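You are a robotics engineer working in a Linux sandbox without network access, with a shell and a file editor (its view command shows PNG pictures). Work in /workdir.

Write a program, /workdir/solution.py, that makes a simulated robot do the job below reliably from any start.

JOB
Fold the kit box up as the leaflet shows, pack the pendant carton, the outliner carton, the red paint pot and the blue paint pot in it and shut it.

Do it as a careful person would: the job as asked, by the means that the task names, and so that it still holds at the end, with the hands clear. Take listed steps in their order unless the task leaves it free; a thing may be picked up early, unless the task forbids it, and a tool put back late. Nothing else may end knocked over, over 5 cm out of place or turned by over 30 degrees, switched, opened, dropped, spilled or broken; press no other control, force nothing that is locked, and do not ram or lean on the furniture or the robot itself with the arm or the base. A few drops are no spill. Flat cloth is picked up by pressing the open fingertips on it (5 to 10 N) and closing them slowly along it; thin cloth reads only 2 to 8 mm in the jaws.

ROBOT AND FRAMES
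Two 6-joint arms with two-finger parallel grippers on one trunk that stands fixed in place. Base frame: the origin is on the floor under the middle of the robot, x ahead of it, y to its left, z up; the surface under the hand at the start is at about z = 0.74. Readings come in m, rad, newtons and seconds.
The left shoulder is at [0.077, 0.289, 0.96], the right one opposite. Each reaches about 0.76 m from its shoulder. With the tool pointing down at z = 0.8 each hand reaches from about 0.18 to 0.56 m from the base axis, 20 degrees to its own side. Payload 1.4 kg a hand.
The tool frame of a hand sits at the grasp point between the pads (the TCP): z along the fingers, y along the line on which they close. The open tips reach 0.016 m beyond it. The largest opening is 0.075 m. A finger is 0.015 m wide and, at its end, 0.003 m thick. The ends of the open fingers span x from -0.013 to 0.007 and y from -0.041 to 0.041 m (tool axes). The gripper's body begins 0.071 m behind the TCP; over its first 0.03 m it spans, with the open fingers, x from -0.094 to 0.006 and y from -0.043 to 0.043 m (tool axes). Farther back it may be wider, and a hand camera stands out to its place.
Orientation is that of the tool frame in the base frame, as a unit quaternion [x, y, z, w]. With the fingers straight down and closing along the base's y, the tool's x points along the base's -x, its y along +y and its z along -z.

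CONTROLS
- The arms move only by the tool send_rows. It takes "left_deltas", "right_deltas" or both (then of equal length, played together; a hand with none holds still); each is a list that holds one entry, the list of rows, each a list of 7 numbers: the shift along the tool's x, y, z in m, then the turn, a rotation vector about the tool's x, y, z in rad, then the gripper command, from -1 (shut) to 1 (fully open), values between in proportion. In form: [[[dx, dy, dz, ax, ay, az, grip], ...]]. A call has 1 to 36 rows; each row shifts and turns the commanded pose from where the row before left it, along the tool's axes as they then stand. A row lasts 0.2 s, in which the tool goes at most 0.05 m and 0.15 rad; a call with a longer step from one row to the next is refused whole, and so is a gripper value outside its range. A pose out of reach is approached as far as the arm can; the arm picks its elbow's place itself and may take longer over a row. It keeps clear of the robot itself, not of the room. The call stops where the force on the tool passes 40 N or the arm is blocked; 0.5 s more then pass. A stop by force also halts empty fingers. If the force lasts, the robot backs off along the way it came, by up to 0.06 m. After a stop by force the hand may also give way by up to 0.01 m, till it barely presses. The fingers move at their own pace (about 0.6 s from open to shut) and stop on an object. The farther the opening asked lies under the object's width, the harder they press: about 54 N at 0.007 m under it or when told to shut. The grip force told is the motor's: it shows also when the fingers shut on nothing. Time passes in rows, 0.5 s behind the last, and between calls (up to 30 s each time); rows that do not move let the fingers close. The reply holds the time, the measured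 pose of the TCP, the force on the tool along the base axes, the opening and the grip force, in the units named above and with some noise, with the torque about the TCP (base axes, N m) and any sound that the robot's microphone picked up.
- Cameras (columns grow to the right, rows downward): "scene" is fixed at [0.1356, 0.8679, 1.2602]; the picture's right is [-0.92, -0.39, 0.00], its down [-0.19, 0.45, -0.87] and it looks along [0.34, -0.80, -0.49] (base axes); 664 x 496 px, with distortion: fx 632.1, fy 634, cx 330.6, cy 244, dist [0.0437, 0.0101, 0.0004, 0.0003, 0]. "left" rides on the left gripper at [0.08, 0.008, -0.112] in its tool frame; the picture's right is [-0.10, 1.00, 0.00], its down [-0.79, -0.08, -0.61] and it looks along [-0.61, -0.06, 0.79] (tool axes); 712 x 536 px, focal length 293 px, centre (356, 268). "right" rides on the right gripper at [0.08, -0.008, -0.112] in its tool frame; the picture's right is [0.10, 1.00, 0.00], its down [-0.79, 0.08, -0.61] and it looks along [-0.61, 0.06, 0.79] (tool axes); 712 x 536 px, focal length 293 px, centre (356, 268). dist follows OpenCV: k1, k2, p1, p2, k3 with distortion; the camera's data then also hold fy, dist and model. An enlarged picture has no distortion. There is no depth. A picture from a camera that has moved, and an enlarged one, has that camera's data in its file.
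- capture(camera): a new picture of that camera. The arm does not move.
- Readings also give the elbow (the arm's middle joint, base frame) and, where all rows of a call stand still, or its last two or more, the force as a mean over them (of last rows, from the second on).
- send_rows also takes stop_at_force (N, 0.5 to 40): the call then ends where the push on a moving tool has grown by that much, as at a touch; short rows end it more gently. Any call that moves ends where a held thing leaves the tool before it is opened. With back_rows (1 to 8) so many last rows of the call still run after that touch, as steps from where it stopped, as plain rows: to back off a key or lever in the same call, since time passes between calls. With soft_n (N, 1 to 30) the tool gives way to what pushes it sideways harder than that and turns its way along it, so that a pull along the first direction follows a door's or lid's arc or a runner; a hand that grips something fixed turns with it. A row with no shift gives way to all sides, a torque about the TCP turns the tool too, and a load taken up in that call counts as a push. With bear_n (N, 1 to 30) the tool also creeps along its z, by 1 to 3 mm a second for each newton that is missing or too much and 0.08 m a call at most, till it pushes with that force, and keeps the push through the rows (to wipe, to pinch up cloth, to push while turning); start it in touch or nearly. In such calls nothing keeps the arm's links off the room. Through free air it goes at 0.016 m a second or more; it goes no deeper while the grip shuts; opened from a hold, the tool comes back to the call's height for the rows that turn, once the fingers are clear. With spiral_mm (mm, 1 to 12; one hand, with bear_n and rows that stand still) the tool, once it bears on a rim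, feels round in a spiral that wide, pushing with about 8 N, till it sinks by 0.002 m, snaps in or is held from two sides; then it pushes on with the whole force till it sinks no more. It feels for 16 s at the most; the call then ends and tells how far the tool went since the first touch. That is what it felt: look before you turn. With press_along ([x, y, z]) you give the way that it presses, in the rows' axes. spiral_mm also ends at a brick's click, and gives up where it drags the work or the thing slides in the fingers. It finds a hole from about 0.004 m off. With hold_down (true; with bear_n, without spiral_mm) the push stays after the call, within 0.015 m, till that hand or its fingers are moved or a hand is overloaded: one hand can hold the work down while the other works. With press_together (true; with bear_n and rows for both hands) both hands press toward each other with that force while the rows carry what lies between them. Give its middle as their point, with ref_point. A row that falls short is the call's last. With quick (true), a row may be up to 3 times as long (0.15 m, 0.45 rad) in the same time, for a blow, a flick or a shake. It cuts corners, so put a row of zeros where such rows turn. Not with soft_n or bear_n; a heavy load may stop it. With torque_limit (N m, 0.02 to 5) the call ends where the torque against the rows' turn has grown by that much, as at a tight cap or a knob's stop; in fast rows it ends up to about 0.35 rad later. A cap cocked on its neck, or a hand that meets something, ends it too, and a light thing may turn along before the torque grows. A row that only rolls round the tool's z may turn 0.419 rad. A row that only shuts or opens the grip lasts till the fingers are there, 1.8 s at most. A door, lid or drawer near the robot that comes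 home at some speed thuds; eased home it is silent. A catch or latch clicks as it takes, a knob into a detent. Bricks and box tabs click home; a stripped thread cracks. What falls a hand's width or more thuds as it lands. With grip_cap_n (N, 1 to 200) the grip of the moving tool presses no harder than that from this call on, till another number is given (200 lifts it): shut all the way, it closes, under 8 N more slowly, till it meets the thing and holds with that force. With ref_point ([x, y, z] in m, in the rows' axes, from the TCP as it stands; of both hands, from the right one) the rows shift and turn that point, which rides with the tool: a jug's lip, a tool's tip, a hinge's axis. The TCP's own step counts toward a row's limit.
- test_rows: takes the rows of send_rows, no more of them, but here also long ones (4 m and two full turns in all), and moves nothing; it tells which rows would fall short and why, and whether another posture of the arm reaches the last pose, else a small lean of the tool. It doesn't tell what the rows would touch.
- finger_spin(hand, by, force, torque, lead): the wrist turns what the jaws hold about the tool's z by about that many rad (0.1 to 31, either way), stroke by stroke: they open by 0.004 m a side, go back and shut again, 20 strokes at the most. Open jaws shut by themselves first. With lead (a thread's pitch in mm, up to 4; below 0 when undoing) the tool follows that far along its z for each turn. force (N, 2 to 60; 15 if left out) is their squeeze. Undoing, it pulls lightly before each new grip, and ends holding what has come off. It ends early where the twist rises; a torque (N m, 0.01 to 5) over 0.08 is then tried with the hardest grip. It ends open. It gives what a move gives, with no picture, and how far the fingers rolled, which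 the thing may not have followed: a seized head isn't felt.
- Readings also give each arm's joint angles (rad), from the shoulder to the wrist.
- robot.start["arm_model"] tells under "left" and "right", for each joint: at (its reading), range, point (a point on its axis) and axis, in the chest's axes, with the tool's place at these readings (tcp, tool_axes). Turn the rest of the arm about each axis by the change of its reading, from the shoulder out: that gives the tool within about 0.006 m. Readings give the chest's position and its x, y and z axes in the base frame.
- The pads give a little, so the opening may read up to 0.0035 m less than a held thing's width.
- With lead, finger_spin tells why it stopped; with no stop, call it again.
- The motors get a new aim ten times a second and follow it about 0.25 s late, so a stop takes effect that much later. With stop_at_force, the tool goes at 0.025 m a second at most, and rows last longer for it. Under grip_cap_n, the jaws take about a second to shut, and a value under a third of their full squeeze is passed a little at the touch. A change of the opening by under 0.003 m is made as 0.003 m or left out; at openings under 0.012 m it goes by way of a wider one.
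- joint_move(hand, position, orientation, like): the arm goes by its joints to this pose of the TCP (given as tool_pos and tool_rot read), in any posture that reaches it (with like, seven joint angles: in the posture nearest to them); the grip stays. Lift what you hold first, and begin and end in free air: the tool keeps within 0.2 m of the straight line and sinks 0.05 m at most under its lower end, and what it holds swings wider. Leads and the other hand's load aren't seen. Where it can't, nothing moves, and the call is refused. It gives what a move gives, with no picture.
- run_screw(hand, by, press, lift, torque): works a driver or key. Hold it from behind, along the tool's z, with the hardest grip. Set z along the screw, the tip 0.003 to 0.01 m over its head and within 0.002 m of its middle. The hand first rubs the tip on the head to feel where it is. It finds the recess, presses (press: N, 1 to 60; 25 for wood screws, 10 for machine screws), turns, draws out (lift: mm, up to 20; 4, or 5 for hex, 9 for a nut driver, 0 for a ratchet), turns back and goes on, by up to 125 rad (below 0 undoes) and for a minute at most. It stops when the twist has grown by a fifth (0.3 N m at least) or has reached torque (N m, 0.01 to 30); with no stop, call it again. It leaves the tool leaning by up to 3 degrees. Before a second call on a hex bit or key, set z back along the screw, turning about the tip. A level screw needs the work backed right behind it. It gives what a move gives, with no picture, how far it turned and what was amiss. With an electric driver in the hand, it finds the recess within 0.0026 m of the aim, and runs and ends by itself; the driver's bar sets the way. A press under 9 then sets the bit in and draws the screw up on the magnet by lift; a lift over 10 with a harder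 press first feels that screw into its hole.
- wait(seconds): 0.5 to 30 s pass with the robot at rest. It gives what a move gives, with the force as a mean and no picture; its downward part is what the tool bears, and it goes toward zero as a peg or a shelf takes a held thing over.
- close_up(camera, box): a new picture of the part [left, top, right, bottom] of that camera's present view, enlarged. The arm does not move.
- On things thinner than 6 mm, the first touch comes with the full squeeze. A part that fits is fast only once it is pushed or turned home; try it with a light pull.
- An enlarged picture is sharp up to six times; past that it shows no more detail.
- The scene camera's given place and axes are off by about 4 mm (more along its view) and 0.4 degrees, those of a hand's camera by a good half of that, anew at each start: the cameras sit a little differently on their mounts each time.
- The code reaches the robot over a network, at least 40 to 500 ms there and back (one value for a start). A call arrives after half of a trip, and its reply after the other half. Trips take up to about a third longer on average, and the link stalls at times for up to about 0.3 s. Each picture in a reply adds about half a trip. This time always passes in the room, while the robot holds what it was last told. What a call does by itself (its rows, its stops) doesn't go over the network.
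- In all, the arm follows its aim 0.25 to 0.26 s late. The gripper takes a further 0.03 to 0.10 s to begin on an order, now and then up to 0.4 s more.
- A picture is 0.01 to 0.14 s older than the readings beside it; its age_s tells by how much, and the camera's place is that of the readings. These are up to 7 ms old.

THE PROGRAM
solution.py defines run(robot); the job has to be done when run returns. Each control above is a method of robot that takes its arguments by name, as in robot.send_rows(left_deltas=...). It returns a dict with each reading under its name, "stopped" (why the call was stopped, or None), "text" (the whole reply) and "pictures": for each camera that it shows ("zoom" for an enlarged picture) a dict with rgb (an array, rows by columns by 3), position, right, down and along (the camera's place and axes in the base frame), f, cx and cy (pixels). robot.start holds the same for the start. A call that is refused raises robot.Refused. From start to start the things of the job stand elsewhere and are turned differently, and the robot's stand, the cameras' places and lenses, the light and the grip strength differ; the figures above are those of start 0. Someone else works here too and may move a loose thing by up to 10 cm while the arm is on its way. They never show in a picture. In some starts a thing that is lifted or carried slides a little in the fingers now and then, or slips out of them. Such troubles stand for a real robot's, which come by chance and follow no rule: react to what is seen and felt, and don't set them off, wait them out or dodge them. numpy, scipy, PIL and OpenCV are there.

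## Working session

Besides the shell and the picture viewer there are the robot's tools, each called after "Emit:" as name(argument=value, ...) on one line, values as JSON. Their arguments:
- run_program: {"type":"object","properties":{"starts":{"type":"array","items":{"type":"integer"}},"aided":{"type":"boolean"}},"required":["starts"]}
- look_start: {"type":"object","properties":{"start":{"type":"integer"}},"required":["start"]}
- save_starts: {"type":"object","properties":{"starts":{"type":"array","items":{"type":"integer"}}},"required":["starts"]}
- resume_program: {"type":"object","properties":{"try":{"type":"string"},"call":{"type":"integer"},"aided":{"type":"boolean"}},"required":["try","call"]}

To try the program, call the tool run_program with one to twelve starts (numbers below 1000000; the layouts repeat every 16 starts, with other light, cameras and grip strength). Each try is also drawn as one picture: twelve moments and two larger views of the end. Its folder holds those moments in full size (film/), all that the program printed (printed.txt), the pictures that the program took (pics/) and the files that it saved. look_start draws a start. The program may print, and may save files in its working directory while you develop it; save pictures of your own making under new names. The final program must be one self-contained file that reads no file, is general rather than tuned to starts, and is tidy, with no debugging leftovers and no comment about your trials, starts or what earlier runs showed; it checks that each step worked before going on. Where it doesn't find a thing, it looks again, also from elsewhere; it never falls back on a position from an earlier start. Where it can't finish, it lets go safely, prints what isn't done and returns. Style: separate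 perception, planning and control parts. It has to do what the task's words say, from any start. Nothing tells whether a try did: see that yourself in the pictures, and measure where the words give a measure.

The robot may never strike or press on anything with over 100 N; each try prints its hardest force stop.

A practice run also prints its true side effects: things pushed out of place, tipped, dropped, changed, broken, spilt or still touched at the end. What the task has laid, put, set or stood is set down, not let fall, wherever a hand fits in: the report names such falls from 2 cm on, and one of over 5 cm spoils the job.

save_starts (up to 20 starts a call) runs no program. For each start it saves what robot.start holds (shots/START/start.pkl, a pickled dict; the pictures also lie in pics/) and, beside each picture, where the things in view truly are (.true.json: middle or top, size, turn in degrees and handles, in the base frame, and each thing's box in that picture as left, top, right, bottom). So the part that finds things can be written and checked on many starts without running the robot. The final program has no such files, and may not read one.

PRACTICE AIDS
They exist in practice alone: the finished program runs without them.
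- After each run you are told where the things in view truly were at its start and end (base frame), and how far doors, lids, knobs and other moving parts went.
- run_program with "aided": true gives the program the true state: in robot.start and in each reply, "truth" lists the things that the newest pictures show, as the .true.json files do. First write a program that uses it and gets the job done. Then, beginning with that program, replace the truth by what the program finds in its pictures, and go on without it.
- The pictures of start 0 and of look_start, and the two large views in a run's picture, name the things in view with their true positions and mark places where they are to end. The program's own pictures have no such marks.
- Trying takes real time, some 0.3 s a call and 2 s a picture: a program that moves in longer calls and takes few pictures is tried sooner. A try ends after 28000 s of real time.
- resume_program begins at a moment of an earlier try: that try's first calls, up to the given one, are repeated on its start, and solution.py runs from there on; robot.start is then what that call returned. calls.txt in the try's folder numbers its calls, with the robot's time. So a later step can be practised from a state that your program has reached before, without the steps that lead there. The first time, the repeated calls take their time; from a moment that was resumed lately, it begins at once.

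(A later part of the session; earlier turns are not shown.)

Emit:
run_program(starts=[52,53,54,55,56,57,58,59,60,61,62,63])

```text
start 52: the program ran to its end; ended at 2322 s after 999 calls; force stops 2, the hardest at 40 N; side effects: none; picture: runs/069_start52/film.png
truly, at the start (base frame, m): kit box middle [0.327, 0.16, 0.741], turned -4.0 degrees; pendant carton middle [0.49, 0.003, 0.75], turned 132.0 degrees; kit box inside top [0.327, 0.162, 0.743], turned -4.0 degrees; outliner carton middle [0.422, -0.104, 0.75], turned 100.0 degrees; red paint pot middle [0.301, -0.139, 0.752], turned -104.0 degrees; blue paint pot middle [0.543, -0.153, 0.752], turned 22.0 degrees; kit box back wall middle [0.334, 0.268, 0.741], turned to -0.0 degrees (shut 90.0, open 0.0); kit box right side middle [0.43, 0.154, 0.741], turned to -0.0 degrees (shut 90.0, open 0.0); kit box right back ear middle [0.437, 0.261, 0.741], turned to 0.0 degrees (shut 90.0, open 0.0); kit box left side middle [0.224, 0.167, 0.741], turned to -0.0 degrees (shut 90.0, open 0.0); kit box left back ear middle [0.231, 0.274, 0.741], turned to 0.0 degrees (shut 90.0, open 0.0); kit box front wall middle [0.321, 0.052, 0.741], turned to -0.0 degrees (shut 90.0, open 0.0); kit box lid middle [0.341, 0.371, 0.741], turned to 0.0 degrees (shut 90.0, open 0.0); kit box right front ear middle [0.423, 0.046, 0.741], turned to -0.0 degrees (shut 90.0, open 0.0); kit box wall top middle [0.319, 0.022, 0.741], turned to -0.0 degrees (shut 90.0, open 0.0); kit box left front ear middle [0.218, 0.059, 0.741], turned to -0.0 degrees (shut 90.0, open 0.0)
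truly, at the end (base frame, m): kit box middle [0.366, 0.016, 0.741], turned 1.0 degrees; kit box left back ear middle [0.318, 0.094, 0.768], turned to 89.5 degrees (shut 90.0, open 0.0); kit box back wall middle [0.365, 0.099, 0.768], turned to 87.8 degrees (shut 90.0, open 0.0); kit box wall top middle [0.367, -0.063, 0.795], turned to 88.4 degrees (shut 90.0, open 0.0); kit box front wall middle [0.367, -0.066, 0.768], turned to 89.5 degrees (shut 90.0, open 0.0); kit box inner wall middle [0.367, -0.059, 0.768], turned to 90.8 degrees (shut 90.0, open 0.0); kit box lid flap middle [0.367, -0.054, 0.766], turned to 85.1 degrees (shut 90.0, open 0.0); kit box lid middle [0.366, 0.023, 0.791], turned to 94.7 degrees (shut 90.0, open 0.0); kit box left lid wing middle [0.296, 0.02, 0.771], turned to 94.3 degrees (shut 90.0, open 0.0); kit box left side middle [0.29, 0.015, 0.768], turned to 89.7 degrees (shut 90.0, open 0.0); kit box right side middle [0.443, 0.017, 0.768], turned to 89.7 degrees (shut 90.0, open 0.0)
truly, parts that move: kit box back wall turns from 90 (shut) to 0 (open) degrees: -0 at the start, -1.6 to 90.5 on the way, 87.8 at the end; kit box right side turns from 90 (shut) to 0 (open) degrees: -0 at the start, -0 to 137.8 on the way, 89.7 at the end; kit box right back ear turns from 90 (shut) to 0 (open) degrees: 0 at the start, -6.5 to 148.6 on the way, 89.5 at the end; kit box left side turns from 90 (shut) to 0 (open) degrees: -0 at the start, -0 to 138.2 on the way, 89.7 at the end; kit box left back ear turns from 90 (shut) to 0 (open) degrees: 0 at the start, -7.3 to 154.6 on the way, 89.5 at the end; kit box front wall turns from 90 (shut) to 0 (open) degrees: -0 at the start, -0.3 to 91.1 on the way, 89.5 at the end; kit box lid turns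 from 90 (shut) to 0 (open) degrees: 0 at the start, -0.6 to 94.7 on the way, 94.7 at the end; kit box right front ear turns from 90 (shut) to 0 (open) degrees: -0 at the start, -6.6 to 146.2 on the way, 89.6 at the end
Trying again: the left arm did not get through: stopped in row 4 (left hand): the force on the tool passed its limit at 40 N (the readings are from after the stop); the commanded pose is now the measured one
Trying again: the left arm did not get through: stopped in row 3 (left hand): the force on the tool passed its limit at 40 N (the readings are from after the stop); the commanded pose is now the measured one
The box is folded, packed and shut.

start 53: the program ran to its end; ended at 2520 s after 1029 calls; force stops 1, the hardest at 40 N; side effects: none; picture: runs/069_start53/film.png
truly, at the start (base frame, m): kit box middle [0.489, 0.15, 0.741], turned 12.0 degrees; pendant carton middle [0.624, -0.257, 0.75], turned 83.0 degrees; kit box inside top [0.489, 0.151, 0.743], turned 12.0 degrees; outliner carton middle [0.482, -0.213, 0.75], turned 164.0 degrees; red paint pot middle [0.315, -0.049, 0.752], turned -123.0 degrees; blue paint pot middle [0.298, -0.151, 0.752], turned -107.0 degrees; kit box left side middle [0.388, 0.129, 0.741], turned to -0.0 degrees (shut 90.0, open 0.0); kit box left front ear middle [0.41, 0.023, 0.741], turned to -0.0 degrees (shut 90.0, open 0.0); kit box left back ear middle [0.367, 0.234, 0.741], turned to 0.0 degrees (shut 90.0, open 0.0); kit box front wall middle [0.511, 0.043, 0.741], turned to -0.0 degrees (shut 90.0, open 0.0); kit box wall top middle [0.517, 0.014, 0.741], turned to -0.0 degrees (shut 90.0, open 0.0); kit box inner wall middle [0.523, -0.015, 0.741], turned to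 -0.0 degrees (shut 90.0, open 0.0); kit box back wall middle [0.467, 0.256, 0.741], turned to -0.0 degrees (shut 90.0, open 0.0); kit box left lid wing middle [0.356, 0.341, 0.741], turned to 0.0 degrees (shut 90.0, open 0.0); kit box right side middle [0.59, 0.17, 0.741], turned to -0.0 degrees (shut 90.0, open 0.0); kit box right front ear middle [0.612, 0.065, 0.741], turned to -0.0 degrees (shut 90.0, open 0.0)
truly, at the end (base frame, m): kit box left back ear middle [0.324, 0.092, 0.768], turned to 89.5 degrees (shut 90.0, open 0.0); kit box back wall middle [0.371, 0.096, 0.768], turned to 87.8 degrees (shut 90.0, open 0.0); kit box wall top middle [0.369, -0.065, 0.795], turned to 87.6 degrees (shut 90.0, open 0.0); kit box front wall middle [0.369, -0.069, 0.768], turned to 89.5 degrees (shut 90.0, open 0.0); kit box inner wall middle [0.369, -0.062, 0.769], turned to 91.7 degrees (shut 90.0, open 0.0); kit box left lid wing middle [0.3, 0.019, 0.771], turned to 96.3 degrees (shut 90.0, open 0.0); kit box lid middle [0.37, 0.02, 0.791], turned to 94.7 degrees (shut 90.0, open 0.0); kit box left side middle [0.293, 0.014, 0.768], turned to 89.7 degrees (shut 90.0, open 0.0); kit box right side middle [0.447, 0.012, 0.768], turned to 89.7 degrees (shut 90.0, open 0.0)
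truly, parts that move: kit box left side turns from 90 (shut) to 0 (open) degrees: -0 at the start, -0 to 135.7 on the way, 89.7 at the end; kit box left front ear turns from 90 (shut) to 0 (open) degrees: -0 at the start, -2.6 to 144.1 on the way, 89.6 at the end; kit box left back ear turns from 90 (shut) to 0 (open) degrees: 0 at the start, -2.6 to 158.3 on the way, 89.5 at the end; kit box front wall turns from 90 (shut) to 0 (open) degrees: -0 at the start, -0.2 to 90.7 on the way, 89.5 at the end; kit box wall top turns from 90 (shut) to 0 (open) degrees: -0 at the start, -0.9 to 89.9 on the way, 87.6 at the end; kit box inner wall turns from 90 (shut) to 0 (open) degrees: -0 at the start, -0 to 122.6 on the way, 91.7 at the end; kit box back wall turns from 90 (shut) to 0 (open) degrees: -0 at the start, -1.5 to 90.5 on the way, 87.8 at the end; kit box left lid wing turns from 90 (shut) to 0 (open) degrees: 0 at the start, 0 to 161.5 on the way, 96.3 at the end
Trying again: the right arm did not get through: stopped in row 3 (right hand): the force on the tool passed its limit at 40 N (the readings are from after the stop); the commanded pose is now the measured one
The box is folded, packed and shut.

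start 54: the program ran to its end; ended at 2874 s after 1047 calls; force stops 0; side effects: none; picture: runs/069_start54/film.png
truly, at the start (base frame, m): kit box middle [0.419, 0.052, 0.741], turned 30.0 degrees; pendant carton middle [0.592, -0.243, 0.75], turned -132.0 degrees; kit box inside top [0.418, 0.054, 0.743], turned 30.0 degrees; outliner carton middle [0.389, -0.195, 0.75], turned -139.0 degrees; red paint pot middle [0.241, -0.331, 0.752], turned 29.0 degrees; blue paint pot middle [0.491, -0.184, 0.752], turned -90.0 degrees; kit box left back ear middle [0.275, 0.093, 0.741], turned to 0.0 degrees (shut 90.0, open 0.0); kit box left side middle [0.329, 0.0, 0.741], turned to -0.0 degrees (shut 90.0, open 0.0); kit box back wall middle [0.364, 0.146, 0.741], turned to -0.0 degrees (shut 90.0, open 0.0); kit box left lid wing middle [0.231, 0.191, 0.741], turned to 0.0 degrees (shut 90.0, open 0.0); kit box left front ear middle [0.383, -0.093, 0.741], turned to -0.0 degrees (shut 90.0, open 0.0); kit box lid middle [0.312, 0.235, 0.741], turned to -0.0 degrees (shut 90.0, open 0.0); kit box front wall middle [0.473, -0.041, 0.741], turned to -0.0 degrees (shut 90.0, open 0.0); kit box inner wall middle [0.503, -0.093, 0.741], turned to -0.0 degrees (shut 90.0, open 0.0); kit box right back ear middle [0.454, 0.197, 0.741], turned to 0.0 degrees (shut 90.0, open 0.0); kit box wall top middle [0.488, -0.067, 0.741], turned to -0.0 degrees (shut 90.0, open 0.0)
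truly, at the end (base frame, m): kit box middle [0.372, 0.012, 0.741], turned -1.0 degrees; kit box left back ear middle [0.325, 0.091, 0.768], turned to 89.5 degrees (shut 90.0, open 0.0); kit box back wall middle [0.373, 0.094, 0.768], turned to 87.8 degrees (shut 90.0, open 0.0); kit box wall top middle [0.371, -0.067, 0.795], turned to 85.5 degrees (shut 90.0, open 0.0); kit box front wall middle [0.371, -0.07, 0.768], turned to 89.5 degrees (shut 90.0, open 0.0); kit box inner wall middle [0.371, -0.063, 0.769], turned to 93.7 degrees (shut 90.0, open 0.0); kit box lid flap middle [0.371, -0.059, 0.766], turned to 85.1 degrees (shut 90.0, open 0.0); kit box lid middle [0.372, 0.019, 0.791], turned to 94.7 degrees (shut 90.0, open 0.0); kit box left lid wing middle [0.302, 0.017, 0.771], turned to 95.7 degrees (shut 90.0, open 0.0); kit box left side middle [0.295, 0.013, 0.768], turned to 89.7 degrees (shut 90.0, open 0.0); kit box right side middle [0.448, 0.011, 0.768], turned to 89.7 degrees (shut 90.0, open 0.0)
truly, parts that move: kit box left back ear turns from 90 (shut) to 0 (open) degrees: 0 at the start, -4.1 to 135.5 on the way, 89.5 at the end; kit box left side turns from 90 (shut) to 0 (open) degrees: -0 at the start, -0 to 136.6 on the way, 89.7 at the end; kit box back wall turns from 90 (shut) to 0 (open) degrees: -0 at the start, -1.4 to 90.5 on the way, 87.8 at the end; kit box left lid wing turns from 90 (shut) to 0 (open) degrees: 0 at the start, 0 to 160.6 on the way, 95.7 at the end; kit box left front ear turns from 90 (shut) to 0 (open) degrees: -0 at the start, -4.1 to 158.7 on the way, 89.6 at the end; kit box lid turns from 90 (shut) to 0 (open) degrees: -0 at the start, -0.3 to 94.7 on the way, 94.7 at the end; kit box front wall turns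 from 90 (shut) to 0 (open) degrees: -0 at the start, -0.3 to 91.1 on the way, 89.5 at the end; kit box inner wall turns from 90 (shut) to 0 (open) degrees: -0 at the start, -0.1 to 121.9 on the way, 93.7 at the end
Trying again: the left arm did not get through: row 16 (row 16: the arm would meet the other arm; short by 0.022 m and 0.087 rad)
Trying again: the right arm did not get through: row 2 (row 2: the arm would meet the other arm; short by 0.008 m and 0.0 rad)
The box is folded, packed and shut.

start 55: the program ran to its end; ended at 2516 s after 1091 calls; force stops 1, the hardest at 40 N; side effects: none; picture: runs/069_start55/film.png
truly, at the start (base frame, m): kit box middle [0.458, 0.154, 0.741], turned 0.0 degrees; pendant carton middle [0.467, -0.142, 0.75], turned -23.0 degrees; kit box inside top [0.458, 0.156, 0.743], turned 0.0 degrees; outliner carton middle [0.403, -0.282, 0.75], turned -3.0 degrees; red paint pot middle [0.269, 0.054, 0.752], turned 173.0 degrees; blue paint pot middle [0.321, -0.14, 0.752], turned -171.0 degrees; kit box left side middle [0.355, 0.154, 0.741], turned to -0.0 degrees (shut 90.0, open 0.0); kit box left front ear middle [0.355, 0.047, 0.741], turned to -0.0 degrees (shut 90.0, open 0.0); kit box left back ear middle [0.355, 0.262, 0.741], turned to 0.0 degrees (shut 90.0, open 0.0); kit box inner wall middle [0.458, -0.013, 0.741], turned to -0.0 degrees (shut 90.0, open 0.0); kit box wall top middle [0.458, 0.016, 0.741], turned to -0.0 degrees (shut 90.0, open 0.0); kit box front wall middle [0.458, 0.046, 0.741], turned to -0.0 degrees (shut 90.0, open 0.0); kit box back wall middle [0.458, 0.262, 0.741], turned to -0.0 degrees (shut 90.0, open 0.0); kit box left lid wing middle [0.366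, 0.369, 0.741], turned to 0.0 degrees (shut 90.0, open 0.0); kit box right side middle [0.561, 0.154, 0.741], turned to -0.0 degrees (shut 90.0, open 0.0); kit box lid middle [0.458, 0.365, 0.741], turned to 0.0 degrees (shut 90.0, open 0.0)
truly, at the end (base frame, m): kit box middle [0.373, 0.014, 0.741], turned -1.0 degrees; kit box left back ear middle [0.327, 0.093, 0.768], turned to 89.5 degrees (shut 90.0, open 0.0); kit box back wall middle [0.375, 0.096, 0.768], turned to 87.8 degrees (shut 90.0, open 0.0); kit box wall top middle [0.371, -0.065, 0.795], turned to 87.7 degrees (shut 90.0, open 0.0); kit box front wall middle [0.371, -0.068, 0.768], turned to 89.5 degrees (shut 90.0, open 0.0); kit box inner wall middle [0.371, -0.061, 0.769], turned to 91.6 degrees (shut 90.0, open 0.0); kit box lid flap middle [0.371, -0.056, 0.766], turned to 85.1 degrees (shut 90.0, open 0.0); kit box lid middle [0.373, 0.021, 0.791], turned to 94.7 degrees (shut 90.0, open 0.0); kit box left lid wing middle [0.303, 0.02, 0.771], turned to 96.0 degrees (shut 90.0, open 0.0); kit box left side middle [0.296, 0.015, 0.768], turned to 89.7 degrees (shut 90.0, open 0.0); kit box right side middle [0.449, 0.012, 0.768], turned to 89.7 degrees (shut 90.0, open 0.0)
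truly, parts that move: kit box left side turns from 90 (shut) to 0 (open) degrees: -0 at the start, -0 to 137.7 on the way, 89.7 at the end; kit box left front ear turns from 90 (shut) to 0 (open) degrees: -0 at the start, -6.3 to 161.2 on the way, 89.6 at the end; kit box left back ear turns from 90 (shut) to 0 (open) degrees: 0 at the start, -6.3 to 155.7 on the way, 89.5 at the end; kit box inner wall turns from 90 (shut) to 0 (open) degrees: -0 at the start, -0.1 to 123.6 on the way, 91.6 at the end; kit box wall top turns from 90 (shut) to 0 (open) degrees: -0 at the start, -0.1 to 90.3 on the way, 87.7 at the end; kit box front wall turns from 90 (shut) to 0 (open) degrees: -0 at the start, -0.2 to 91.9 on the way, 89.5 at the end; kit box back wall turns from 90 (shut) to 0 (open) degrees: -0 at the start, -1.5 to 90.5 on the way, 87.8 at the end; kit box left lid wing turns from 90 (shut) to 0 (open) degrees: 0 at the start, 0 to 160.9 on the way, 96 at the end
Trying again: the right arm did not get through: row 1 (row 1: the arm would meet the robot's body; short by 0.003 m and 0.035 rad)
Trying again: the left arm did not get through: stopped in row 3 (left hand): the force on the tool passed its limit at 40 N (the readings are from after the stop); the commanded pose is now the measured one
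The box is folded, packed and shut.

start 56: the program ran to its end; ended at 2975 s after 1168 calls; force stops 1, the hardest at 40 N; side effects: none; picture: runs/069_start56/film.png
truly, at the start (base frame, m): kit box middle [0.436, 0.082, 0.741], turned 164.0 degrees; pendant carton middle [0.544, -0.275, 0.75], turned 136.0 degrees; kit box inside top [0.436, 0.08, 0.743], turned 164.0 degrees; outliner carton middle [0.332, -0.347, 0.75], turned 82.0 degrees; red paint pot middle [0.407, -0.347, 0.752], turned -13.0 degrees; blue paint pot middle [0.471, -0.435, 0.752], turned -120.0 degrees; kit box right back ear middle [0.308, 0.007, 0.741], turned to 0.0 degrees (shut 90.0, open 0.0); kit box right side middle [0.337, 0.11, 0.741], turned to -0.0 degrees (shut 90.0, open 0.0); kit box right lid wing middle [0.288, -0.099, 0.741], turned to 0.0 degrees (shut 90.0, open 0.0); kit box back wall middle [0.407, -0.022, 0.741], turned to -0.0 degrees (shut 90.0, open 0.0); kit box lid middle [0.378, -0.121, 0.741], turned to 0.0 degrees (shut 90.0, open 0.0); kit box lid flap middle [0.351, -0.216, 0.741], turned to 0.0 degrees (shut 90.0, open 0.0); kit box right front ear middle [0.367, 0.214, 0.741], turned to -0.0 degrees (shut 90.0, open 0.0); kit box left back ear middle [0.506, -0.05, 0.741], turned to 0.0 degrees (shut 90.0, open 0.0); kit box front wall middle [0.466, 0.186, 0.741], turned to -0.0 degrees (shut 90.0, open 0.0); kit box left lid wing middle [0.466, -0.15, 0.741], turned to 0.0 degrees (shut 90.0, open 0.0)
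truly, at the end (base frame, m): kit box middle [0.378, -0.016, 0.741], turned -179.0 degrees; kit box right back ear middle [0.331, -0.095, 0.768], turned to 89.5 degrees (shut 90.0, open 0.0); kit box back wall middle [0.379, -0.099, 0.768], turned to 87.8 degrees (shut 90.0, open 0.0); kit box wall top middle [0.377, 0.062, 0.795], turned to 86.2 degrees (shut 90.0, open 0.0); kit box right front ear middle [0.33, 0.062, 0.768], turned to 89.6 degrees (shut 90.0, open 0.0); kit box front wall middle [0.377, 0.066, 0.768], turned to 89.5 degrees (shut 90.0, open 0.0); kit box inner wall middle [0.377, 0.059, 0.769], turned to 93.1 degrees (shut 90.0, open 0.0); kit box lid flap middle [0.377, 0.054, 0.766], turned to 85.1 degrees (shut 90.0, open 0.0); kit box lid middle [0.378, -0.023, 0.791], turned to 94.7 degrees (shut 90.0, open 0.0); kit box right lid wing middle [0.309, -0.021, 0.771], turned to 98.6 degrees (shut 90.0, open 0.0); kit box right side middle [0.301, -0.017, 0.768], turned to 89.7 degrees (shut 90.0, open 0.0); kit box left side middle [0.454, -0.015, 0.768], turned to 89.7 degrees (shut 90.0, open 0.0)
truly, parts that move: kit box right back ear turns from 90 (shut) to 0 (open) degrees: 0 at the start, -8.1 to 155.1 on the way, 89.5 at the end; kit box right side turns from 90 (shut) to 0 (open) degrees: -0 at the start, -0 to 138.6 on the way, 89.7 at the end; kit box right lid wing turns from 90 (shut) to 0 (open) degrees: 0 at the start, 0 to 165 on the way, 98.6 at the end; kit box back wall turns from 90 (shut) to 0 (open) degrees: -0 at the start, -1.9 to 90.5 on the way, 87.8 at the end; kit box lid turns from 90 (shut) to 0 (open) degrees: 0 at the start, -0.4 to 94.7 on the way, 94.7 at the end; kit box lid flap turns from 90 (shut)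 to 0 (open) degrees: 0 at the start, 0 to 122.5 on the way, 85.1 at the end; kit box right front ear turns from 90 (shut) to 0 (open) degrees: -0 at the start, -8.2 to 144.2 on the way, 89.6 at the end; kit box left back ear turns from 90 (shut) to 0 (open) degrees: 0 at the start, -9.2 to 151.2 on the way, 89.6 at the end
Trying again: the left arm did not get through: stopped in row 4 (left hand): the force on the tool passed its limit at 40 N (the readings are from after the stop); the commanded pose is now the measured one
The box is folded, packed and shut.

start 57: the program ran to its end; ended at 2754 s after 1052 calls; force stops 1, the hardest at 40 N; side effects: none; picture: runs/069_start57/film.png
truly, at the start (base frame, m): kit box middle [0.352, 0.036, 0.741], turned 2.0 degrees; pendant carton middle [0.513, -0.124, 0.75], turned -108.0 degrees; kit box inside top [0.352, 0.038, 0.743], turned 2.0 degrees; outliner carton middle [0.46, -0.248, 0.75], turned 120.0 degrees; red paint pot middle [0.482, -0.34, 0.752], turned 46.0 degrees; blue paint pot middle [0.301, -0.224, 0.752], turned -71.0 degrees; kit box left side middle [0.249, 0.033, 0.741], turned to -0.0 degrees (shut 90.0, open 0.0); kit box left back ear middle [0.246, 0.14, 0.741], turned to 0.0 degrees (shut 90.0, open 0.0); kit box left front ear middle [0.252, -0.075, 0.741], turned to -0.0 degrees (shut 90.0, open 0.0); kit box back wall middle [0.348, 0.144, 0.741], turned to -0.0 degrees (shut 90.0, open 0.0); kit box front wall middle [0.355, -0.072, 0.741], turned to -0.0 degrees (shut 90.0, open 0.0); kit box wall top middle [0.356, -0.102, 0.741], turned to -0.0 degrees (shut 90.0, open 0.0); kit box right side middle [0.455, 0.039, 0.741], turned to -0.0 degrees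 (shut 90.0, open 0.0); kit box inner wall middle [0.357, -0.132, 0.741], turned to -0.0 degrees (shut 90.0, open 0.0); kit box right back ear middle [0.451, 0.147, 0.741], turned to 0.0 degrees (shut 90.0, open 0.0); kit box right front ear middle [0.458, -0.068, 0.741], turned to -0.0 degrees (shut 90.0, open 0.0)
truly, at the end (base frame, m): kit box middle [0.367, 0.017, 0.741], turned -1.0 degrees; kit box left back ear middle [0.321, 0.096, 0.768], turned to 89.5 degrees (shut 90.0, open 0.0); kit box back wall middle [0.368, 0.1, 0.768], turned to 87.8 degrees (shut 90.0, open 0.0); kit box wall top middle [0.365, -0.061, 0.795], turned to 86.5 degrees (shut 90.0, open 0.0); kit box front wall middle [0.365, -0.065, 0.768], turned to 89.5 degrees (shut 90.0, open 0.0); kit box inner wall middle [0.366, -0.058, 0.769], turned to 92.7 degrees (shut 90.0, open 0.0); kit box lid middle [0.367, 0.024, 0.791], turned to 94.7 degrees (shut 90.0, open 0.0); kit box left lid wing middle [0.297, 0.023, 0.771], turned to 96.8 degrees (shut 90.0, open 0.0); kit box left side middle [0.29, 0.018, 0.768], turned to 89.7 degrees (shut 90.0, open 0.0); kit box right side middle [0.443, 0.016, 0.768], turned to 89.7 degrees (shut 90.0, open 0.0)
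truly, parts that move: kit box left side turns from 90 (shut) to 0 (open) degrees: -0 at the start, -0 to 138.8 on the way, 89.7 at the end; kit box left back ear turns from 90 (shut) to 0 (open) degrees: 0 at the start, -8.6 to 152.5 on the way, 89.5 at the end; kit box left front ear turns from 90 (shut) to 0 (open) degrees: -0 at the start, -8.6 to 145.5 on the way, 89.6 at the end; kit box back wall turns from 90 (shut) to 0 (open) degrees: -0 at the start, -1.2 to 90.5 on the way, 87.8 at the end; kit box front wall turns from 90 (shut) to 0 (open) degrees: -0 at the start, -0.2 to 90.7 on the way, 89.5 at the end; kit box wall top turns from 90 (shut) to 0 (open) degrees: -0 at the start, -0.1 to 88.4 on the way, 86.5 at the end; kit box right side turns from 90 (shut) to 0 (open) degrees: -0 at the start, -0 to 138.1 on the way, 89.7 at the end; kit box inner wall turns from 90 (shut) to 0 (open) degrees: -0 at the start, -0.1 to 123.3 on the way, 92.7 at the end
Trying again: the right arm did not get through: stopped in row 2 (right hand): the force on the tool passed its limit at 40 N (the readings are from after the stop); the commanded pose is now the measured one
The box is folded, packed and shut.

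start 58: the program ran to its end; ended at 2520 s after 1055 calls; force stops 0; side effects: none; picture: runs/069_start58/film.png
truly, at the start (base frame, m): kit box middle [0.324, 0.196, 0.741], turned 79.0 degrees; pendant carton middle [0.501, 0.017, 0.75], turned -64.0 degrees; kit box inside top [0.322, 0.197, 0.743], turned 79.0 degrees; outliner carton middle [0.375, -0.013, 0.75], turned -2.0 degrees; red paint pot middle [0.557, 0.269, 0.752], turned -132.0 degrees; blue paint pot middle [0.252, 0.017, 0.752], turned 84.0 degrees; kit box right side middle [0.344, 0.298, 0.741], turned to -0.0 degrees (shut 90.0, open 0.0); kit box back wall middle [0.218, 0.217, 0.741], turned to -0.0 degrees (shut 90.0, open 0.0); kit box front wall middle [0.43, 0.175, 0.741], turned to -0.0 degrees (shut 90.0, open 0.0); kit box right back ear middle [0.238, 0.318, 0.741], turned to 0.0 degrees (shut 90.0, open 0.0); kit box right front ear middle [0.449, 0.276, 0.741], turned to -0.0 degrees (shut 90.0, open 0.0); kit box left side middle [0.304, 0.095, 0.741], turned to -0.0 degrees (shut 90.0, open 0.0); kit box wall top middle [0.459, 0.169, 0.741], turned to -0.0 degrees (shut 90.0, open 0.0); kit box left back ear middle [0.198, 0.116, 0.741], turned to 0.0 degrees (shut 90.0, open 0.0); kit box left front ear middle [0.409, 0.074, 0.741], turned to -0.0 degrees (shut 90.0, open 0.0); kit box inner wall middle [0.488, 0.164, 0.741], turned to -0.0 degrees (shut 90.0, open 0.0)
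truly, at the end (base frame, m): kit box middle [0.372, 0.037, 0.741], turned 0.0 degrees; kit box inside top [0.372, 0.038, 0.743], turned 0.0 degrees; kit box back wall middle [0.372, 0.119, 0.768], turned to 87.8 degrees (shut 90.0, open 0.0); kit box wall top middle [0.372, -0.042, 0.795], turned to 89.6 degrees (shut 90.0, open 0.0); kit box front wall middle [0.372, -0.045, 0.768], turned to 89.5 degrees (shut 90.0, open 0.0); kit box inner wall middle [0.372, -0.038, 0.768], turned to 89.7 degrees (shut 90.0, open 0.0); kit box lid flap middle [0.372, -0.034, 0.766], turned to 85.1 degrees (shut 90.0, open 0.0); kit box lid middle [0.372, 0.044, 0.791], turned to 94.7 degrees (shut 90.0, open 0.0); kit box left lid wing middle [0.302, 0.041, 0.771], turned to 95.9 degrees (shut 90.0, open 0.0); leaflet middle [0.512, 0.565, 0.873], turned -33.0 degrees; kit box left side middle [0.296, 0.037, 0.768], turned to 89.7 degrees (shut 90.0, open 0.0); kit box right lid wing middle [0.444, 0.041, 0.771], turned to 89.8 degrees (shut 90.0, open 0.0); kit box right side middle [0.449, 0.036, 0.768], turned to 89.7 degrees (shut 90.0, open 0.0)
truly, parts that move: kit box right side turns from 90 (shut) to 0 (open) degrees: -0 at the start, -0 to 140.6 on the way, 89.7 at the end; kit box back wall turns from 90 (shut) to 0 (open) degrees: -0 at the start, -1.6 to 90.5 on the way, 87.8 at the end; kit box front wall turns from 90 (shut) to 0 (open) degrees: -0 at the start, -0.3 to 91.6 on the way, 89.5 at the end; kit box right back ear turns from 90 (shut) to 0 (open) degrees: 0 at the start, -12.4 to 150.1 on the way, 89.5 at the end; kit box right front ear turns from 90 (shut) to 0 (open) degrees: -0 at the start, -12.4 to 149.5 on the way, 89.6 at the end; kit box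 left side turns from 90 (shut) to 0 (open) degrees: -0 at the start, -0 to 139.4 on the way, 89.7 at the end; kit box wall top turns from 90 (shut) to 0 (open) degrees: -0 at the start, -0.1 to 91.9 on the way, 89.6 at the end; kit box left back ear turns from 90 (shut) to 0 (open) degrees: 0 at the start, -9.7 to 156.5 on the way, 89.5 at the end
The box is folded, packed and shut.

start 59: the program ran to its end; ended at 2542 s after 1028 calls; force stops 0; side effects: none; picture: runs/069_start59/film.png
truly, at the start (base frame, m): kit box middle [0.45, 0.18, 0.741], turned 39.0 degrees; pendant carton middle [0.583, -0.075, 0.75], turned -94.0 degrees; kit box inside top [0.449, 0.181, 0.743], turned 39.0 degrees; outliner carton middle [0.337, 0.026, 0.75], turned 131.0 degrees; red paint pot middle [0.662, -0.046, 0.752], turned 57.0 degrees; blue paint pot middle [0.471, -0.167, 0.752], turned -46.0 degrees; kit box left back ear middle [0.302, 0.2, 0.741], turned to 0.0 degrees (shut 90.0, open 0.0); kit box left side middle [0.369, 0.116, 0.741], turned to -0.0 degrees (shut 90.0, open 0.0); kit box back wall middle [0.382, 0.265, 0.741], turned to -0.0 degrees (shut 90.0, open 0.0); kit box left lid wing middle [0.243, 0.29, 0.741], turned to 0.0 degrees (shut 90.0, open 0.0); kit box lid middle [0.317, 0.345, 0.741], turned to 0.0 degrees (shut 90.0, open 0.0); kit box left front ear middle [0.436, 0.032, 0.741], turned to -0.0 degrees (shut 90.0, open 0.0); kit box right back ear middle [0.463, 0.328, 0.741], turned to 0.0 degrees (shut 90.0, open 0.0); kit box right side middle [0.53, 0.245, 0.741], turned to -0.0 degrees (shut 90.0, open 0.0); kit box front wall middle [0.517, 0.096, 0.741], turned to -0.0 degrees (shut 90.0, open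 0.0); kit box right lid wing middle [0.388, 0.405, 0.741], turned to 0.0 degrees (shut 90.0, open 0.0)
truly, at the end (base frame, m): kit box middle [0.375, 0.017, 0.741], turned -1.0 degrees; kit box inside top [0.375, 0.019, 0.743], turned -1.0 degrees; kit box left back ear middle [0.329, 0.097, 0.768], turned to 89.5 degrees (shut 90.0, open 0.0); kit box back wall middle [0.377, 0.1, 0.768], turned to 87.8 degrees (shut 90.0, open 0.0); kit box wall top middle [0.373, -0.061, 0.794], turned to 92.1 degrees (shut 90.0, open 0.0); leaflet middle [0.586, 0.387, 0.873], turned -54.0 degrees; kit box front wall middle [0.373, -0.065, 0.768], turned to 89.5 degrees (shut 90.0, open 0.0); kit box inner wall middle [0.373, -0.058, 0.768], turned to 87.1 degrees (shut 90.0, open 0.0); kit box lid flap middle [0.373, -0.053, 0.766], turned to 85.1 degrees (shut 90.0, open 0.0); kit box left lid wing middle [0.305, 0.023, 0.771], turned to 96.6 degrees (shut 90.0, open 0.0); kit box lid middle [0.375, 0.024, 0.791], turned to 94.7 degrees (shut 90.0, open 0.0); kit box left side middle [0.298, 0.019, 0.768], turned to 89.7 degrees (shut 90.0, open 0.0); kit box right side middle [0.451, 0.015, 0.768], turned to 89.7 degrees (shut 90.0, open 0.0)
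truly, parts that move: kit box left back ear turns from 90 (shut) to 0 (open) degrees: 0 at the start, -18 to 151.8 on the way, 89.5 at the end; kit box left side turns from 90 (shut) to 0 (open) degrees: -0 at the start, -0 to 142.6 on the way, 89.7 at the end; kit box back wall turns from 90 (shut) to 0 (open) degrees: -0 at the start, -1.5 to 90.5 on the way, 87.8 at the end; kit box left lid wing turns from 90 (shut) to 0 (open) degrees: 0 at the start, 0 to 161.7 on the way, 96.6 at the end; kit box lid turns from 90 (shut) to 0 (open) degrees: 0 at the start, -0.6 to 94.7 on the way, 94.7 at the end; kit box left front ear turns from 90 (shut) to 0 (open) degrees: -0 at the start, -18 to 159.5 on the way, 89.6 at the end; kit box right back ear turns from 90 (shut) to 0 (open) degrees: 0 at the start, -9.4 to 146.6 on the way, 90 at the end; kit box right side turns from 90 (shut) to 0 (open) degrees: -0 at the start, -0 to 139.2 on the way, 89.7 at the end
The box is folded, packed and shut.

start 60: the program ran to its end; ended at 2102 s after 893 calls; force stops 1, the hardest at 40 N; side effects: none; picture: runs/069_start60/film.png
truly, at the start (base frame, m): kit box middle [0.388, 0.133, 0.741], turned -33.0 degrees; pendant carton middle [0.377, -0.26, 0.75], turned 34.0 degrees; kit box inside top [0.389, 0.134, 0.743], turned -33.0 degrees; outliner carton middle [0.569, -0.236, 0.75], turned -131.0 degrees; red paint pot middle [0.358, -0.175, 0.752], turned -16.0 degrees; blue paint pot middle [0.285, -0.202, 0.752], turned -153.0 degrees; kit box left front ear middle [0.243, 0.099, 0.741], turned to -0.0 degrees (shut 90.0, open 0.0); kit box front wall middle [0.328, 0.042, 0.741], turned to -0.0 degrees (shut 90.0, open 0.0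); kit box wall top middle [0.312, 0.017, 0.741], turned to -0.0 degrees (shut 90.0, open 0.0); kit box inner wall middle [0.296, -0.007, 0.741], turned to 0.0 degrees (shut 90.0, open 0.0); kit box left side middle [0.301, 0.189, 0.741], turned to -0.0 degrees (shut 90.0, open 0.0); kit box right front ear middle [0.415, -0.014, 0.741], turned to -0.0 degrees (shut 90.0, open 0.0); kit box right side middle [0.474, 0.076, 0.741], turned to -0.0 degrees (shut 90.0, open 0.0); kit box left back ear middle [0.36, 0.279, 0.741], turned to 0.0 degrees (shut 90.0, open 0.0); kit box back wall middle [0.447, 0.223, 0.741], turned to -0.0 degrees (shut 90.0, open 0.0); kit box right back ear middle [0.533, 0.167, 0.741], turned to 0.0 degrees (shut 90.0, open 0.0)
truly, at the end (base frame, m): kit box middle [0.374, 0.018, 0.741], turned 1.0 degrees; kit box left back ear middle [0.326, 0.096, 0.768], turned to 89.5 degrees (shut 90.0, open 0.0); kit box back wall middle [0.373, 0.1, 0.768], turned to 87.8 degrees (shut 90.0, open 0.0); kit box wall top middle [0.375, -0.061, 0.794], turned to 91.2 degrees (shut 90.0, open 0.0); kit box front wall middle [0.375, -0.064, 0.768], turned to 89.5 degrees (shut 90.0, open 0.0); kit box inner wall middle [0.375, -0.057, 0.768], turned to 88.1 degrees (shut 90.0, open 0.0); kit box lid flap middle [0.375, -0.053, 0.766], turned to 85.1 degrees (shut 90.0, open 0.0); kit box lid middle [0.374, 0.025, 0.791], turned to 94.7 degrees (shut 90.0, open 0.0); kit box left lid wing middle [0.303, 0.021, 0.771], turned to 91.9 degrees (shut 90.0, open 0.0); kit box left side middle [0.297, 0.017, 0.768], turned to 89.7 degrees (shut 90.0, open 0.0); kit box right side middle [0.451, 0.018, 0.768], turned to 89.7 degrees (shut 90.0, open 0.0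)
truly, parts that move: kit box left front ear turns from 90 (shut) to 0 (open) degrees: -0 at the start, -6.7 to 149.6 on the way, 89.6 at the end; kit box front wall turns from 90 (shut) to 0 (open) degrees: -0 at the start, -0.3 to 90.9 on the way, 89.5 at the end; kit box wall top turns from 90 (shut) to 0 (open) degrees: -0 at the start, -0.1 to 93.6 on the way, 91.2 at the end; kit box inner wall turns from 90 (shut) to 0 (open) degrees: 0 at the start, -0.1 to 123 on the way, 88.1 at the end; kit box left side turns from 90 (shut) to 0 (open) degrees: -0 at the start, -0 to 137.9 on the way, 89.7 at the end; kit box right front ear turns from 90 (shut) to 0 (open) degrees: -0 at the start, -10.2 to 145.4 on the way, 89.6 at the end; kit box right side turns from 90 (shut) to 0 (open) degrees: -0 at the start, -0 to 139.6 on the way, 89.7 at the end; kit box left back ear turns from 90 (shut) to 0 (open) degrees: 0 at the start, -6.6 to 155.7 on the way, 89.5 at the end
Trying again: the left arm did not get through: stopped in row 7 (left hand): the force on the tool passed its limit at 40 N (the readings are from after the stop); the commanded pose is now the measured one
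The box is folded, packed and shut.

start 61: the program ran to its end; ended at 2607 s after 1059 calls; force stops 0; side effects: none; picture: runs/069_start61/film.png
truly, at the start (base frame, m): kit box middle [0.481, -0.054, 0.741], turned 10.0 degrees; pendant carton middle [0.617, -0.298, 0.75], turned -176.0 degrees; kit box inside top [0.481, -0.053, 0.743], turned 10.0 degrees; outliner carton middle [0.444, -0.366, 0.75], turned 154.0 degrees; red paint pot middle [0.59, -0.379, 0.752], turned -123.0 degrees; blue paint pot middle [0.356, -0.256, 0.752], turned -105.0 degrees; kit box left back ear middle [0.361, 0.033, 0.741], turned to 0.0 degrees (shut 90.0, open 0.0); kit box left side middle [0.38, -0.072, 0.741], turned to -0.0 degrees (shut 90.0, open 0.0); kit box left lid wing middle [0.353, 0.141, 0.741], turned to 0.0 degrees (shut 90.0, open 0.0); kit box back wall middle [0.462, 0.052, 0.741], turned to -0.0 degrees (shut 90.0, open 0.0); kit box left front ear middle [0.399, -0.178, 0.741], turned to -0.0 degrees (shut 90.0, open 0.0); kit box lid middle [0.444, 0.154, 0.741], turned to 0.0 degrees (shut 90.0, open 0.0); kit box inner wall middle [0.511, -0.219, 0.741], turned to -0.0 degrees (shut 90.0, open 0.0); kit box front wall middle [0.501, -0.161, 0.741], turned to -0.0 degrees (shut 90.0, open 0.0); kit box wall top middle [0.506, -0.19, 0.741], turned to -0.0 degrees (shut 90.0, open 0.0); kit box right back ear middle [0.564, 0.07, 0.741], turned to 0.0 degrees (shut 90.0, open 0.0)
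truly, at the end (base frame, m): kit box left back ear middle [0.316, 0.098, 0.768], turned to 90.1 degrees (shut 90.0, open 0.0); kit box back wall middle [0.364, 0.102, 0.768], turned to 87.8 degrees (shut 90.0, open 0.0); kit box wall top middle [0.362, -0.06, 0.795], turned to 84.4 degrees (shut 90.0, open 0.0); kit box front wall middle [0.362, -0.063, 0.768], turned to 89.5 degrees (shut 90.0, open 0.0); kit box inner wall middle [0.362, -0.056, 0.769], turned to 94.8 degrees (shut 90.0, open 0.0); kit box lid middle [0.363, 0.026, 0.791], turned to 94.6 degrees (shut 90.0, open 0.0); kit box left lid wing middle [0.292, 0.024, 0.771], turned to 94.2 degrees (shut 90.0, open 0.0); kit box left side middle [0.286, 0.02, 0.768], turned to 89.8 degrees (shut 90.0, open 0.0); kit box right side middle [0.439, 0.018, 0.768], turned to 89.7 degrees (shut 90.0, open 0.0)
truly, parts that move: kit box left back ear turns from 90 (shut) to 0 (open) degrees: 0 at the start, -2.9 to 154.6 on the way, 90.1 at the end; kit box left side turns from 90 (shut) to 0 (open) degrees: -0 at the start, -0 to 135.9 on the way, 89.8 at the end; kit box left lid wing turns from 90 (shut) to 0 (open) degrees: 0 at the start, 0 to 157.8 on the way, 94.2 at the end; kit box back wall turns from 90 (shut) to 0 (open) degrees: -0 at the start, -1.4 to 90.5 on the way, 87.8 at the end; kit box left front ear turns from 90 (shut) to 0 (open) degrees: -0 at the start, -2.9 to 159.8 on the way, 89.6 at the end; kit box lid turns from 90 (shut) to 0 (open) degrees: 0 at the start, -0.6 to 94.7 on the way, 94.6 at the end; kit box inner wall turns from 90 (shut) to 0 (open) degrees: -0 at the start, -0 to 133.3 on the way, 94.8 at the end; kit box front wall turns from 90 (shut) to 0 (open) degrees: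 -0 at the start, -0.4 to 93 on the way, 89.5 at the end
Trying again: the right arm did not get through: row 1 (row 1: the arm would meet the robot's body; short by 0.012 m and 0.087 rad)
The box is folded, packed and shut.

start 62: the program ran to its end; ended at 2223 s after 932 calls; force stops 0; side effects: none; picture: runs/069_start62/film.png
truly, at the start (base frame, m): kit box middle [0.343, 0.113, 0.741], turned -29.0 degrees; pendant carton middle [0.319, -0.325, 0.75], turned 14.0 degrees; kit box inside top [0.344, 0.114, 0.743], turned -29.0 degrees; outliner carton middle [0.483, -0.174, 0.75], turned 30.0 degrees; red paint pot middle [0.24, -0.16, 0.752], turned -21.0 degrees; blue paint pot middle [0.243, -0.253, 0.752], turned -8.0 degrees; kit box front wall middle [0.29, 0.018, 0.741], turned to -0.0 degrees (shut 90.0, open 0.0); kit box wall top middle [0.275, -0.008, 0.741], turned to -0.0 degrees (shut 90.0, open 0.0); kit box left front ear middle [0.2, 0.069, 0.741], turned to -0.0 degrees (shut 90.0, open 0.0); kit box inner wall middle [0.261, -0.034, 0.741], turned to -0.0 degrees (shut 90.0, open 0.0); kit box left side middle [0.253, 0.163, 0.741], turned to -0.0 degrees (shut 90.0, open 0.0); kit box right front ear middle [0.38, -0.031, 0.741], turned to -0.0 degrees (shut 90.0, open 0.0); kit box right side middle [0.433, 0.062, 0.741], turned to -0.0 degrees (shut 90.0, open 0.0); kit box back wall middle [0.396, 0.207, 0.741], turned to -0.0 degrees (shut 90.0, open 0.0); kit box left back ear middle [0.306, 0.257, 0.741], turned to 0.0 degrees (shut 90.0, open 0.0); kit box right back ear middle [0.485, 0.156, 0.741], turned to 0.0 degrees (shut 90.0, open 0.0)
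truly, at the end (base frame, m): kit box left back ear middle [0.325, 0.092, 0.768], turned to 89.6 degrees (shut 90.0, open 0.0); kit box back wall middle [0.373, 0.094, 0.768], turned to 87.8 degrees (shut 90.0, open 0.0); kit box wall top middle [0.367, -0.067, 0.795], turned to 86.7 degrees (shut 90.0, open 0.0); kit box front wall middle [0.367, -0.07, 0.768], turned to 89.5 degrees (shut 90.0, open 0.0); kit box inner wall middle [0.367, -0.063, 0.769], turned to 92.5 degrees (shut 90.0, open 0.0); kit box lid middle [0.37, 0.019, 0.791], turned to 94.7 degrees (shut 90.0, open 0.0); kit box left lid wing middle [0.301, 0.019, 0.771], turned to 97.3 degrees (shut 90.0, open 0.0); kit box left side middle [0.293, 0.014, 0.768], turned to 89.7 degrees (shut 90.0, open 0.0); kit box right side middle [0.447, 0.009, 0.768], turned to 89.7 degrees (shut 90.0, open 0.0)
truly, parts that move: kit box front wall turns from 90 (shut) to 0 (open) degrees: -0 at the start, -0.4 to 90.8 on the way, 89.5 at the end; kit box wall top turns from 90 (shut) to 0 (open) degrees: -0 at the start, -0.3 to 89 on the way, 86.7 at the end; kit box left front ear turns from 90 (shut) to 0 (open) degrees: -0 at the start, -7.9 to 154.7 on the way, 89.6 at the end; kit box inner wall turns from 90 (shut) to 0 (open) degrees: -0 at the start, -0 to 123.9 on the way, 92.5 at the end; kit box left side turns from 90 (shut) to 0 (open) degrees: -0 at the start, -0 to 138.5 on the way, 89.7 at the end; kit box right front ear turns from 90 (shut) to 0 (open) degrees: -0 at the start, -4.3 to 144.7 on the way, 89.6 at the end; kit box right side turns from 90 (shut) to 0 (open) degrees: -0 at the start, -0 to 136.7 on the way, 89.7 at the end; kit box back wall turns from 90 (shut) to 0 (open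) degrees: -0 at the start, -1.3 to 90.5 on the way, 87.8 at the end
Trying again: the left arm did not get through: row 2 (row 2: the arm would meet the robot's body; short by 0.004 m and 0.035 rad)
The box is folded, packed and shut.

start 63: the program ran to its end; ended at 2293 s after 996 calls; force stops 0; side effects: none; picture: runs/069_start63/film.png
truly, at the start (base frame, m): kit box middle [0.491, 0.007, 0.741], turned -23.0 degrees; pendant carton middle [0.368, -0.182, 0.75], turned -115.0 degrees; kit box inside top [0.492, 0.009, 0.743], turned -23.0 degrees; outliner carton middle [0.358, -0.311, 0.75], turned -156.0 degrees; red paint pot middle [0.659, -0.175, 0.752], turned -70.0 degrees; blue paint pot middle [0.579, -0.286, 0.752], turned 83.0 degrees; kit box left front ear middle [0.354, -0.052, 0.741], turned to -0.0 degrees (shut 90.0, open 0.0); kit box left side middle [0.396, 0.047, 0.741], turned to -0.0 degrees (shut 90.0, open 0.0); kit box inner wall middle [0.426, -0.147, 0.741], turned to 0.0 degrees (shut 90.0, open 0.0); kit box left back ear middle [0.438, 0.146, 0.741], turned to 0.0 degrees (shut 90.0, open 0.0); kit box wall top middle [0.437, -0.12, 0.741], turned to -0.0 degrees (shut 90.0, open 0.0); kit box front wall middle [0.449, -0.092, 0.741], turned to -0.0 degrees (shut 90.0, open 0.0); kit box right front ear middle [0.544, -0.132, 0.741], turned to -0.0 degrees (shut 90.0, open 0.0); kit box back wall middle [0.533, 0.107, 0.741], turned to -0.0 degrees (shut 90.0, open 0.0); kit box left lid wing middle [0.49, 0.241, 0.741], turned to 0.0 degrees (shut 90.0, open 0.0); kit box right side middle [0.586, -0.033, 0.741], turned to -0.0 degrees (shut 90.0, open 0.0)
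truly, at the end (base frame, m): kit box middle [0.372, 0.017, 0.741], turned 0.0 degrees; kit box left back ear middle [0.325, 0.095, 0.768], turned to 91.6 degrees (shut 90.0, open 0.0); kit box back wall middle [0.372, 0.099, 0.768], turned to 88.7 degrees (shut 90.0, open 0.0); kit box wall top middle [0.371, -0.061, 0.795], turned to 86.6 degrees (shut 90.0, open 0.0); kit box front wall middle [0.371, -0.065, 0.768], turned to 89.5 degrees (shut 90.0, open 0.0); kit box inner wall middle [0.371, -0.058, 0.769], turned to 92.6 degrees (shut 90.0, open 0.0); kit box lid middle [0.372, 0.023, 0.791], turned to 93.7 degrees (shut 90.0, open 0.0); kit box left lid wing middle [0.302, 0.021, 0.771], turned to 97.1 degrees (shut 90.0, open 0.0); kit box left side middle [0.295, 0.017, 0.768], turned to 89.7 degrees (shut 90.0, open 0.0); kit box right side middle [0.448, 0.017, 0.768], turned to 89.6 degrees (shut 90.0, open 0.0); cream rosebud middle [0.5, 0.689, 0.806], turned -90.0 degrees
truly, parts that move: kit box left front ear turns from 90 (shut) to 0 (open) degrees: -0 at the start, -9.5 to 144.9 on the way, 89.6 at the end; kit box left side turns from 90 (shut) to 0 (open) degrees: -0 at the start, -0 to 139.3 on the way, 89.7 at the end; kit box inner wall turns from 90 (shut) to 0 (open) degrees: 0 at the start, 0 to 124.3 on the way, 92.6 at the end; kit box left back ear turns from 90 (shut) to 0 (open) degrees: 0 at the start, -9.5 to 158.2 on the way, 91.6 at the end; kit box wall top turns from 90 (shut) to 0 (open) degrees: -0 at the start, -1.9 to 89 on the way, 86.6 at the end; kit box front wall turns from 90 (shut) to 0 (open) degrees: -0 at the start, -0.2 to 91.6 on the way, 89.5 at the end; kit box right front ear turns from 90 (shut) to 0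 (open) degrees: -0 at the start, -3.3 to 151.9 on the way, 89.6 at the end; kit box back wall turns from 90 (shut) to 0 (open) degrees: -0 at the start, -1.9 to 90.5 on the way, 88.7 at the end
The box is folded, packed and shut.
```

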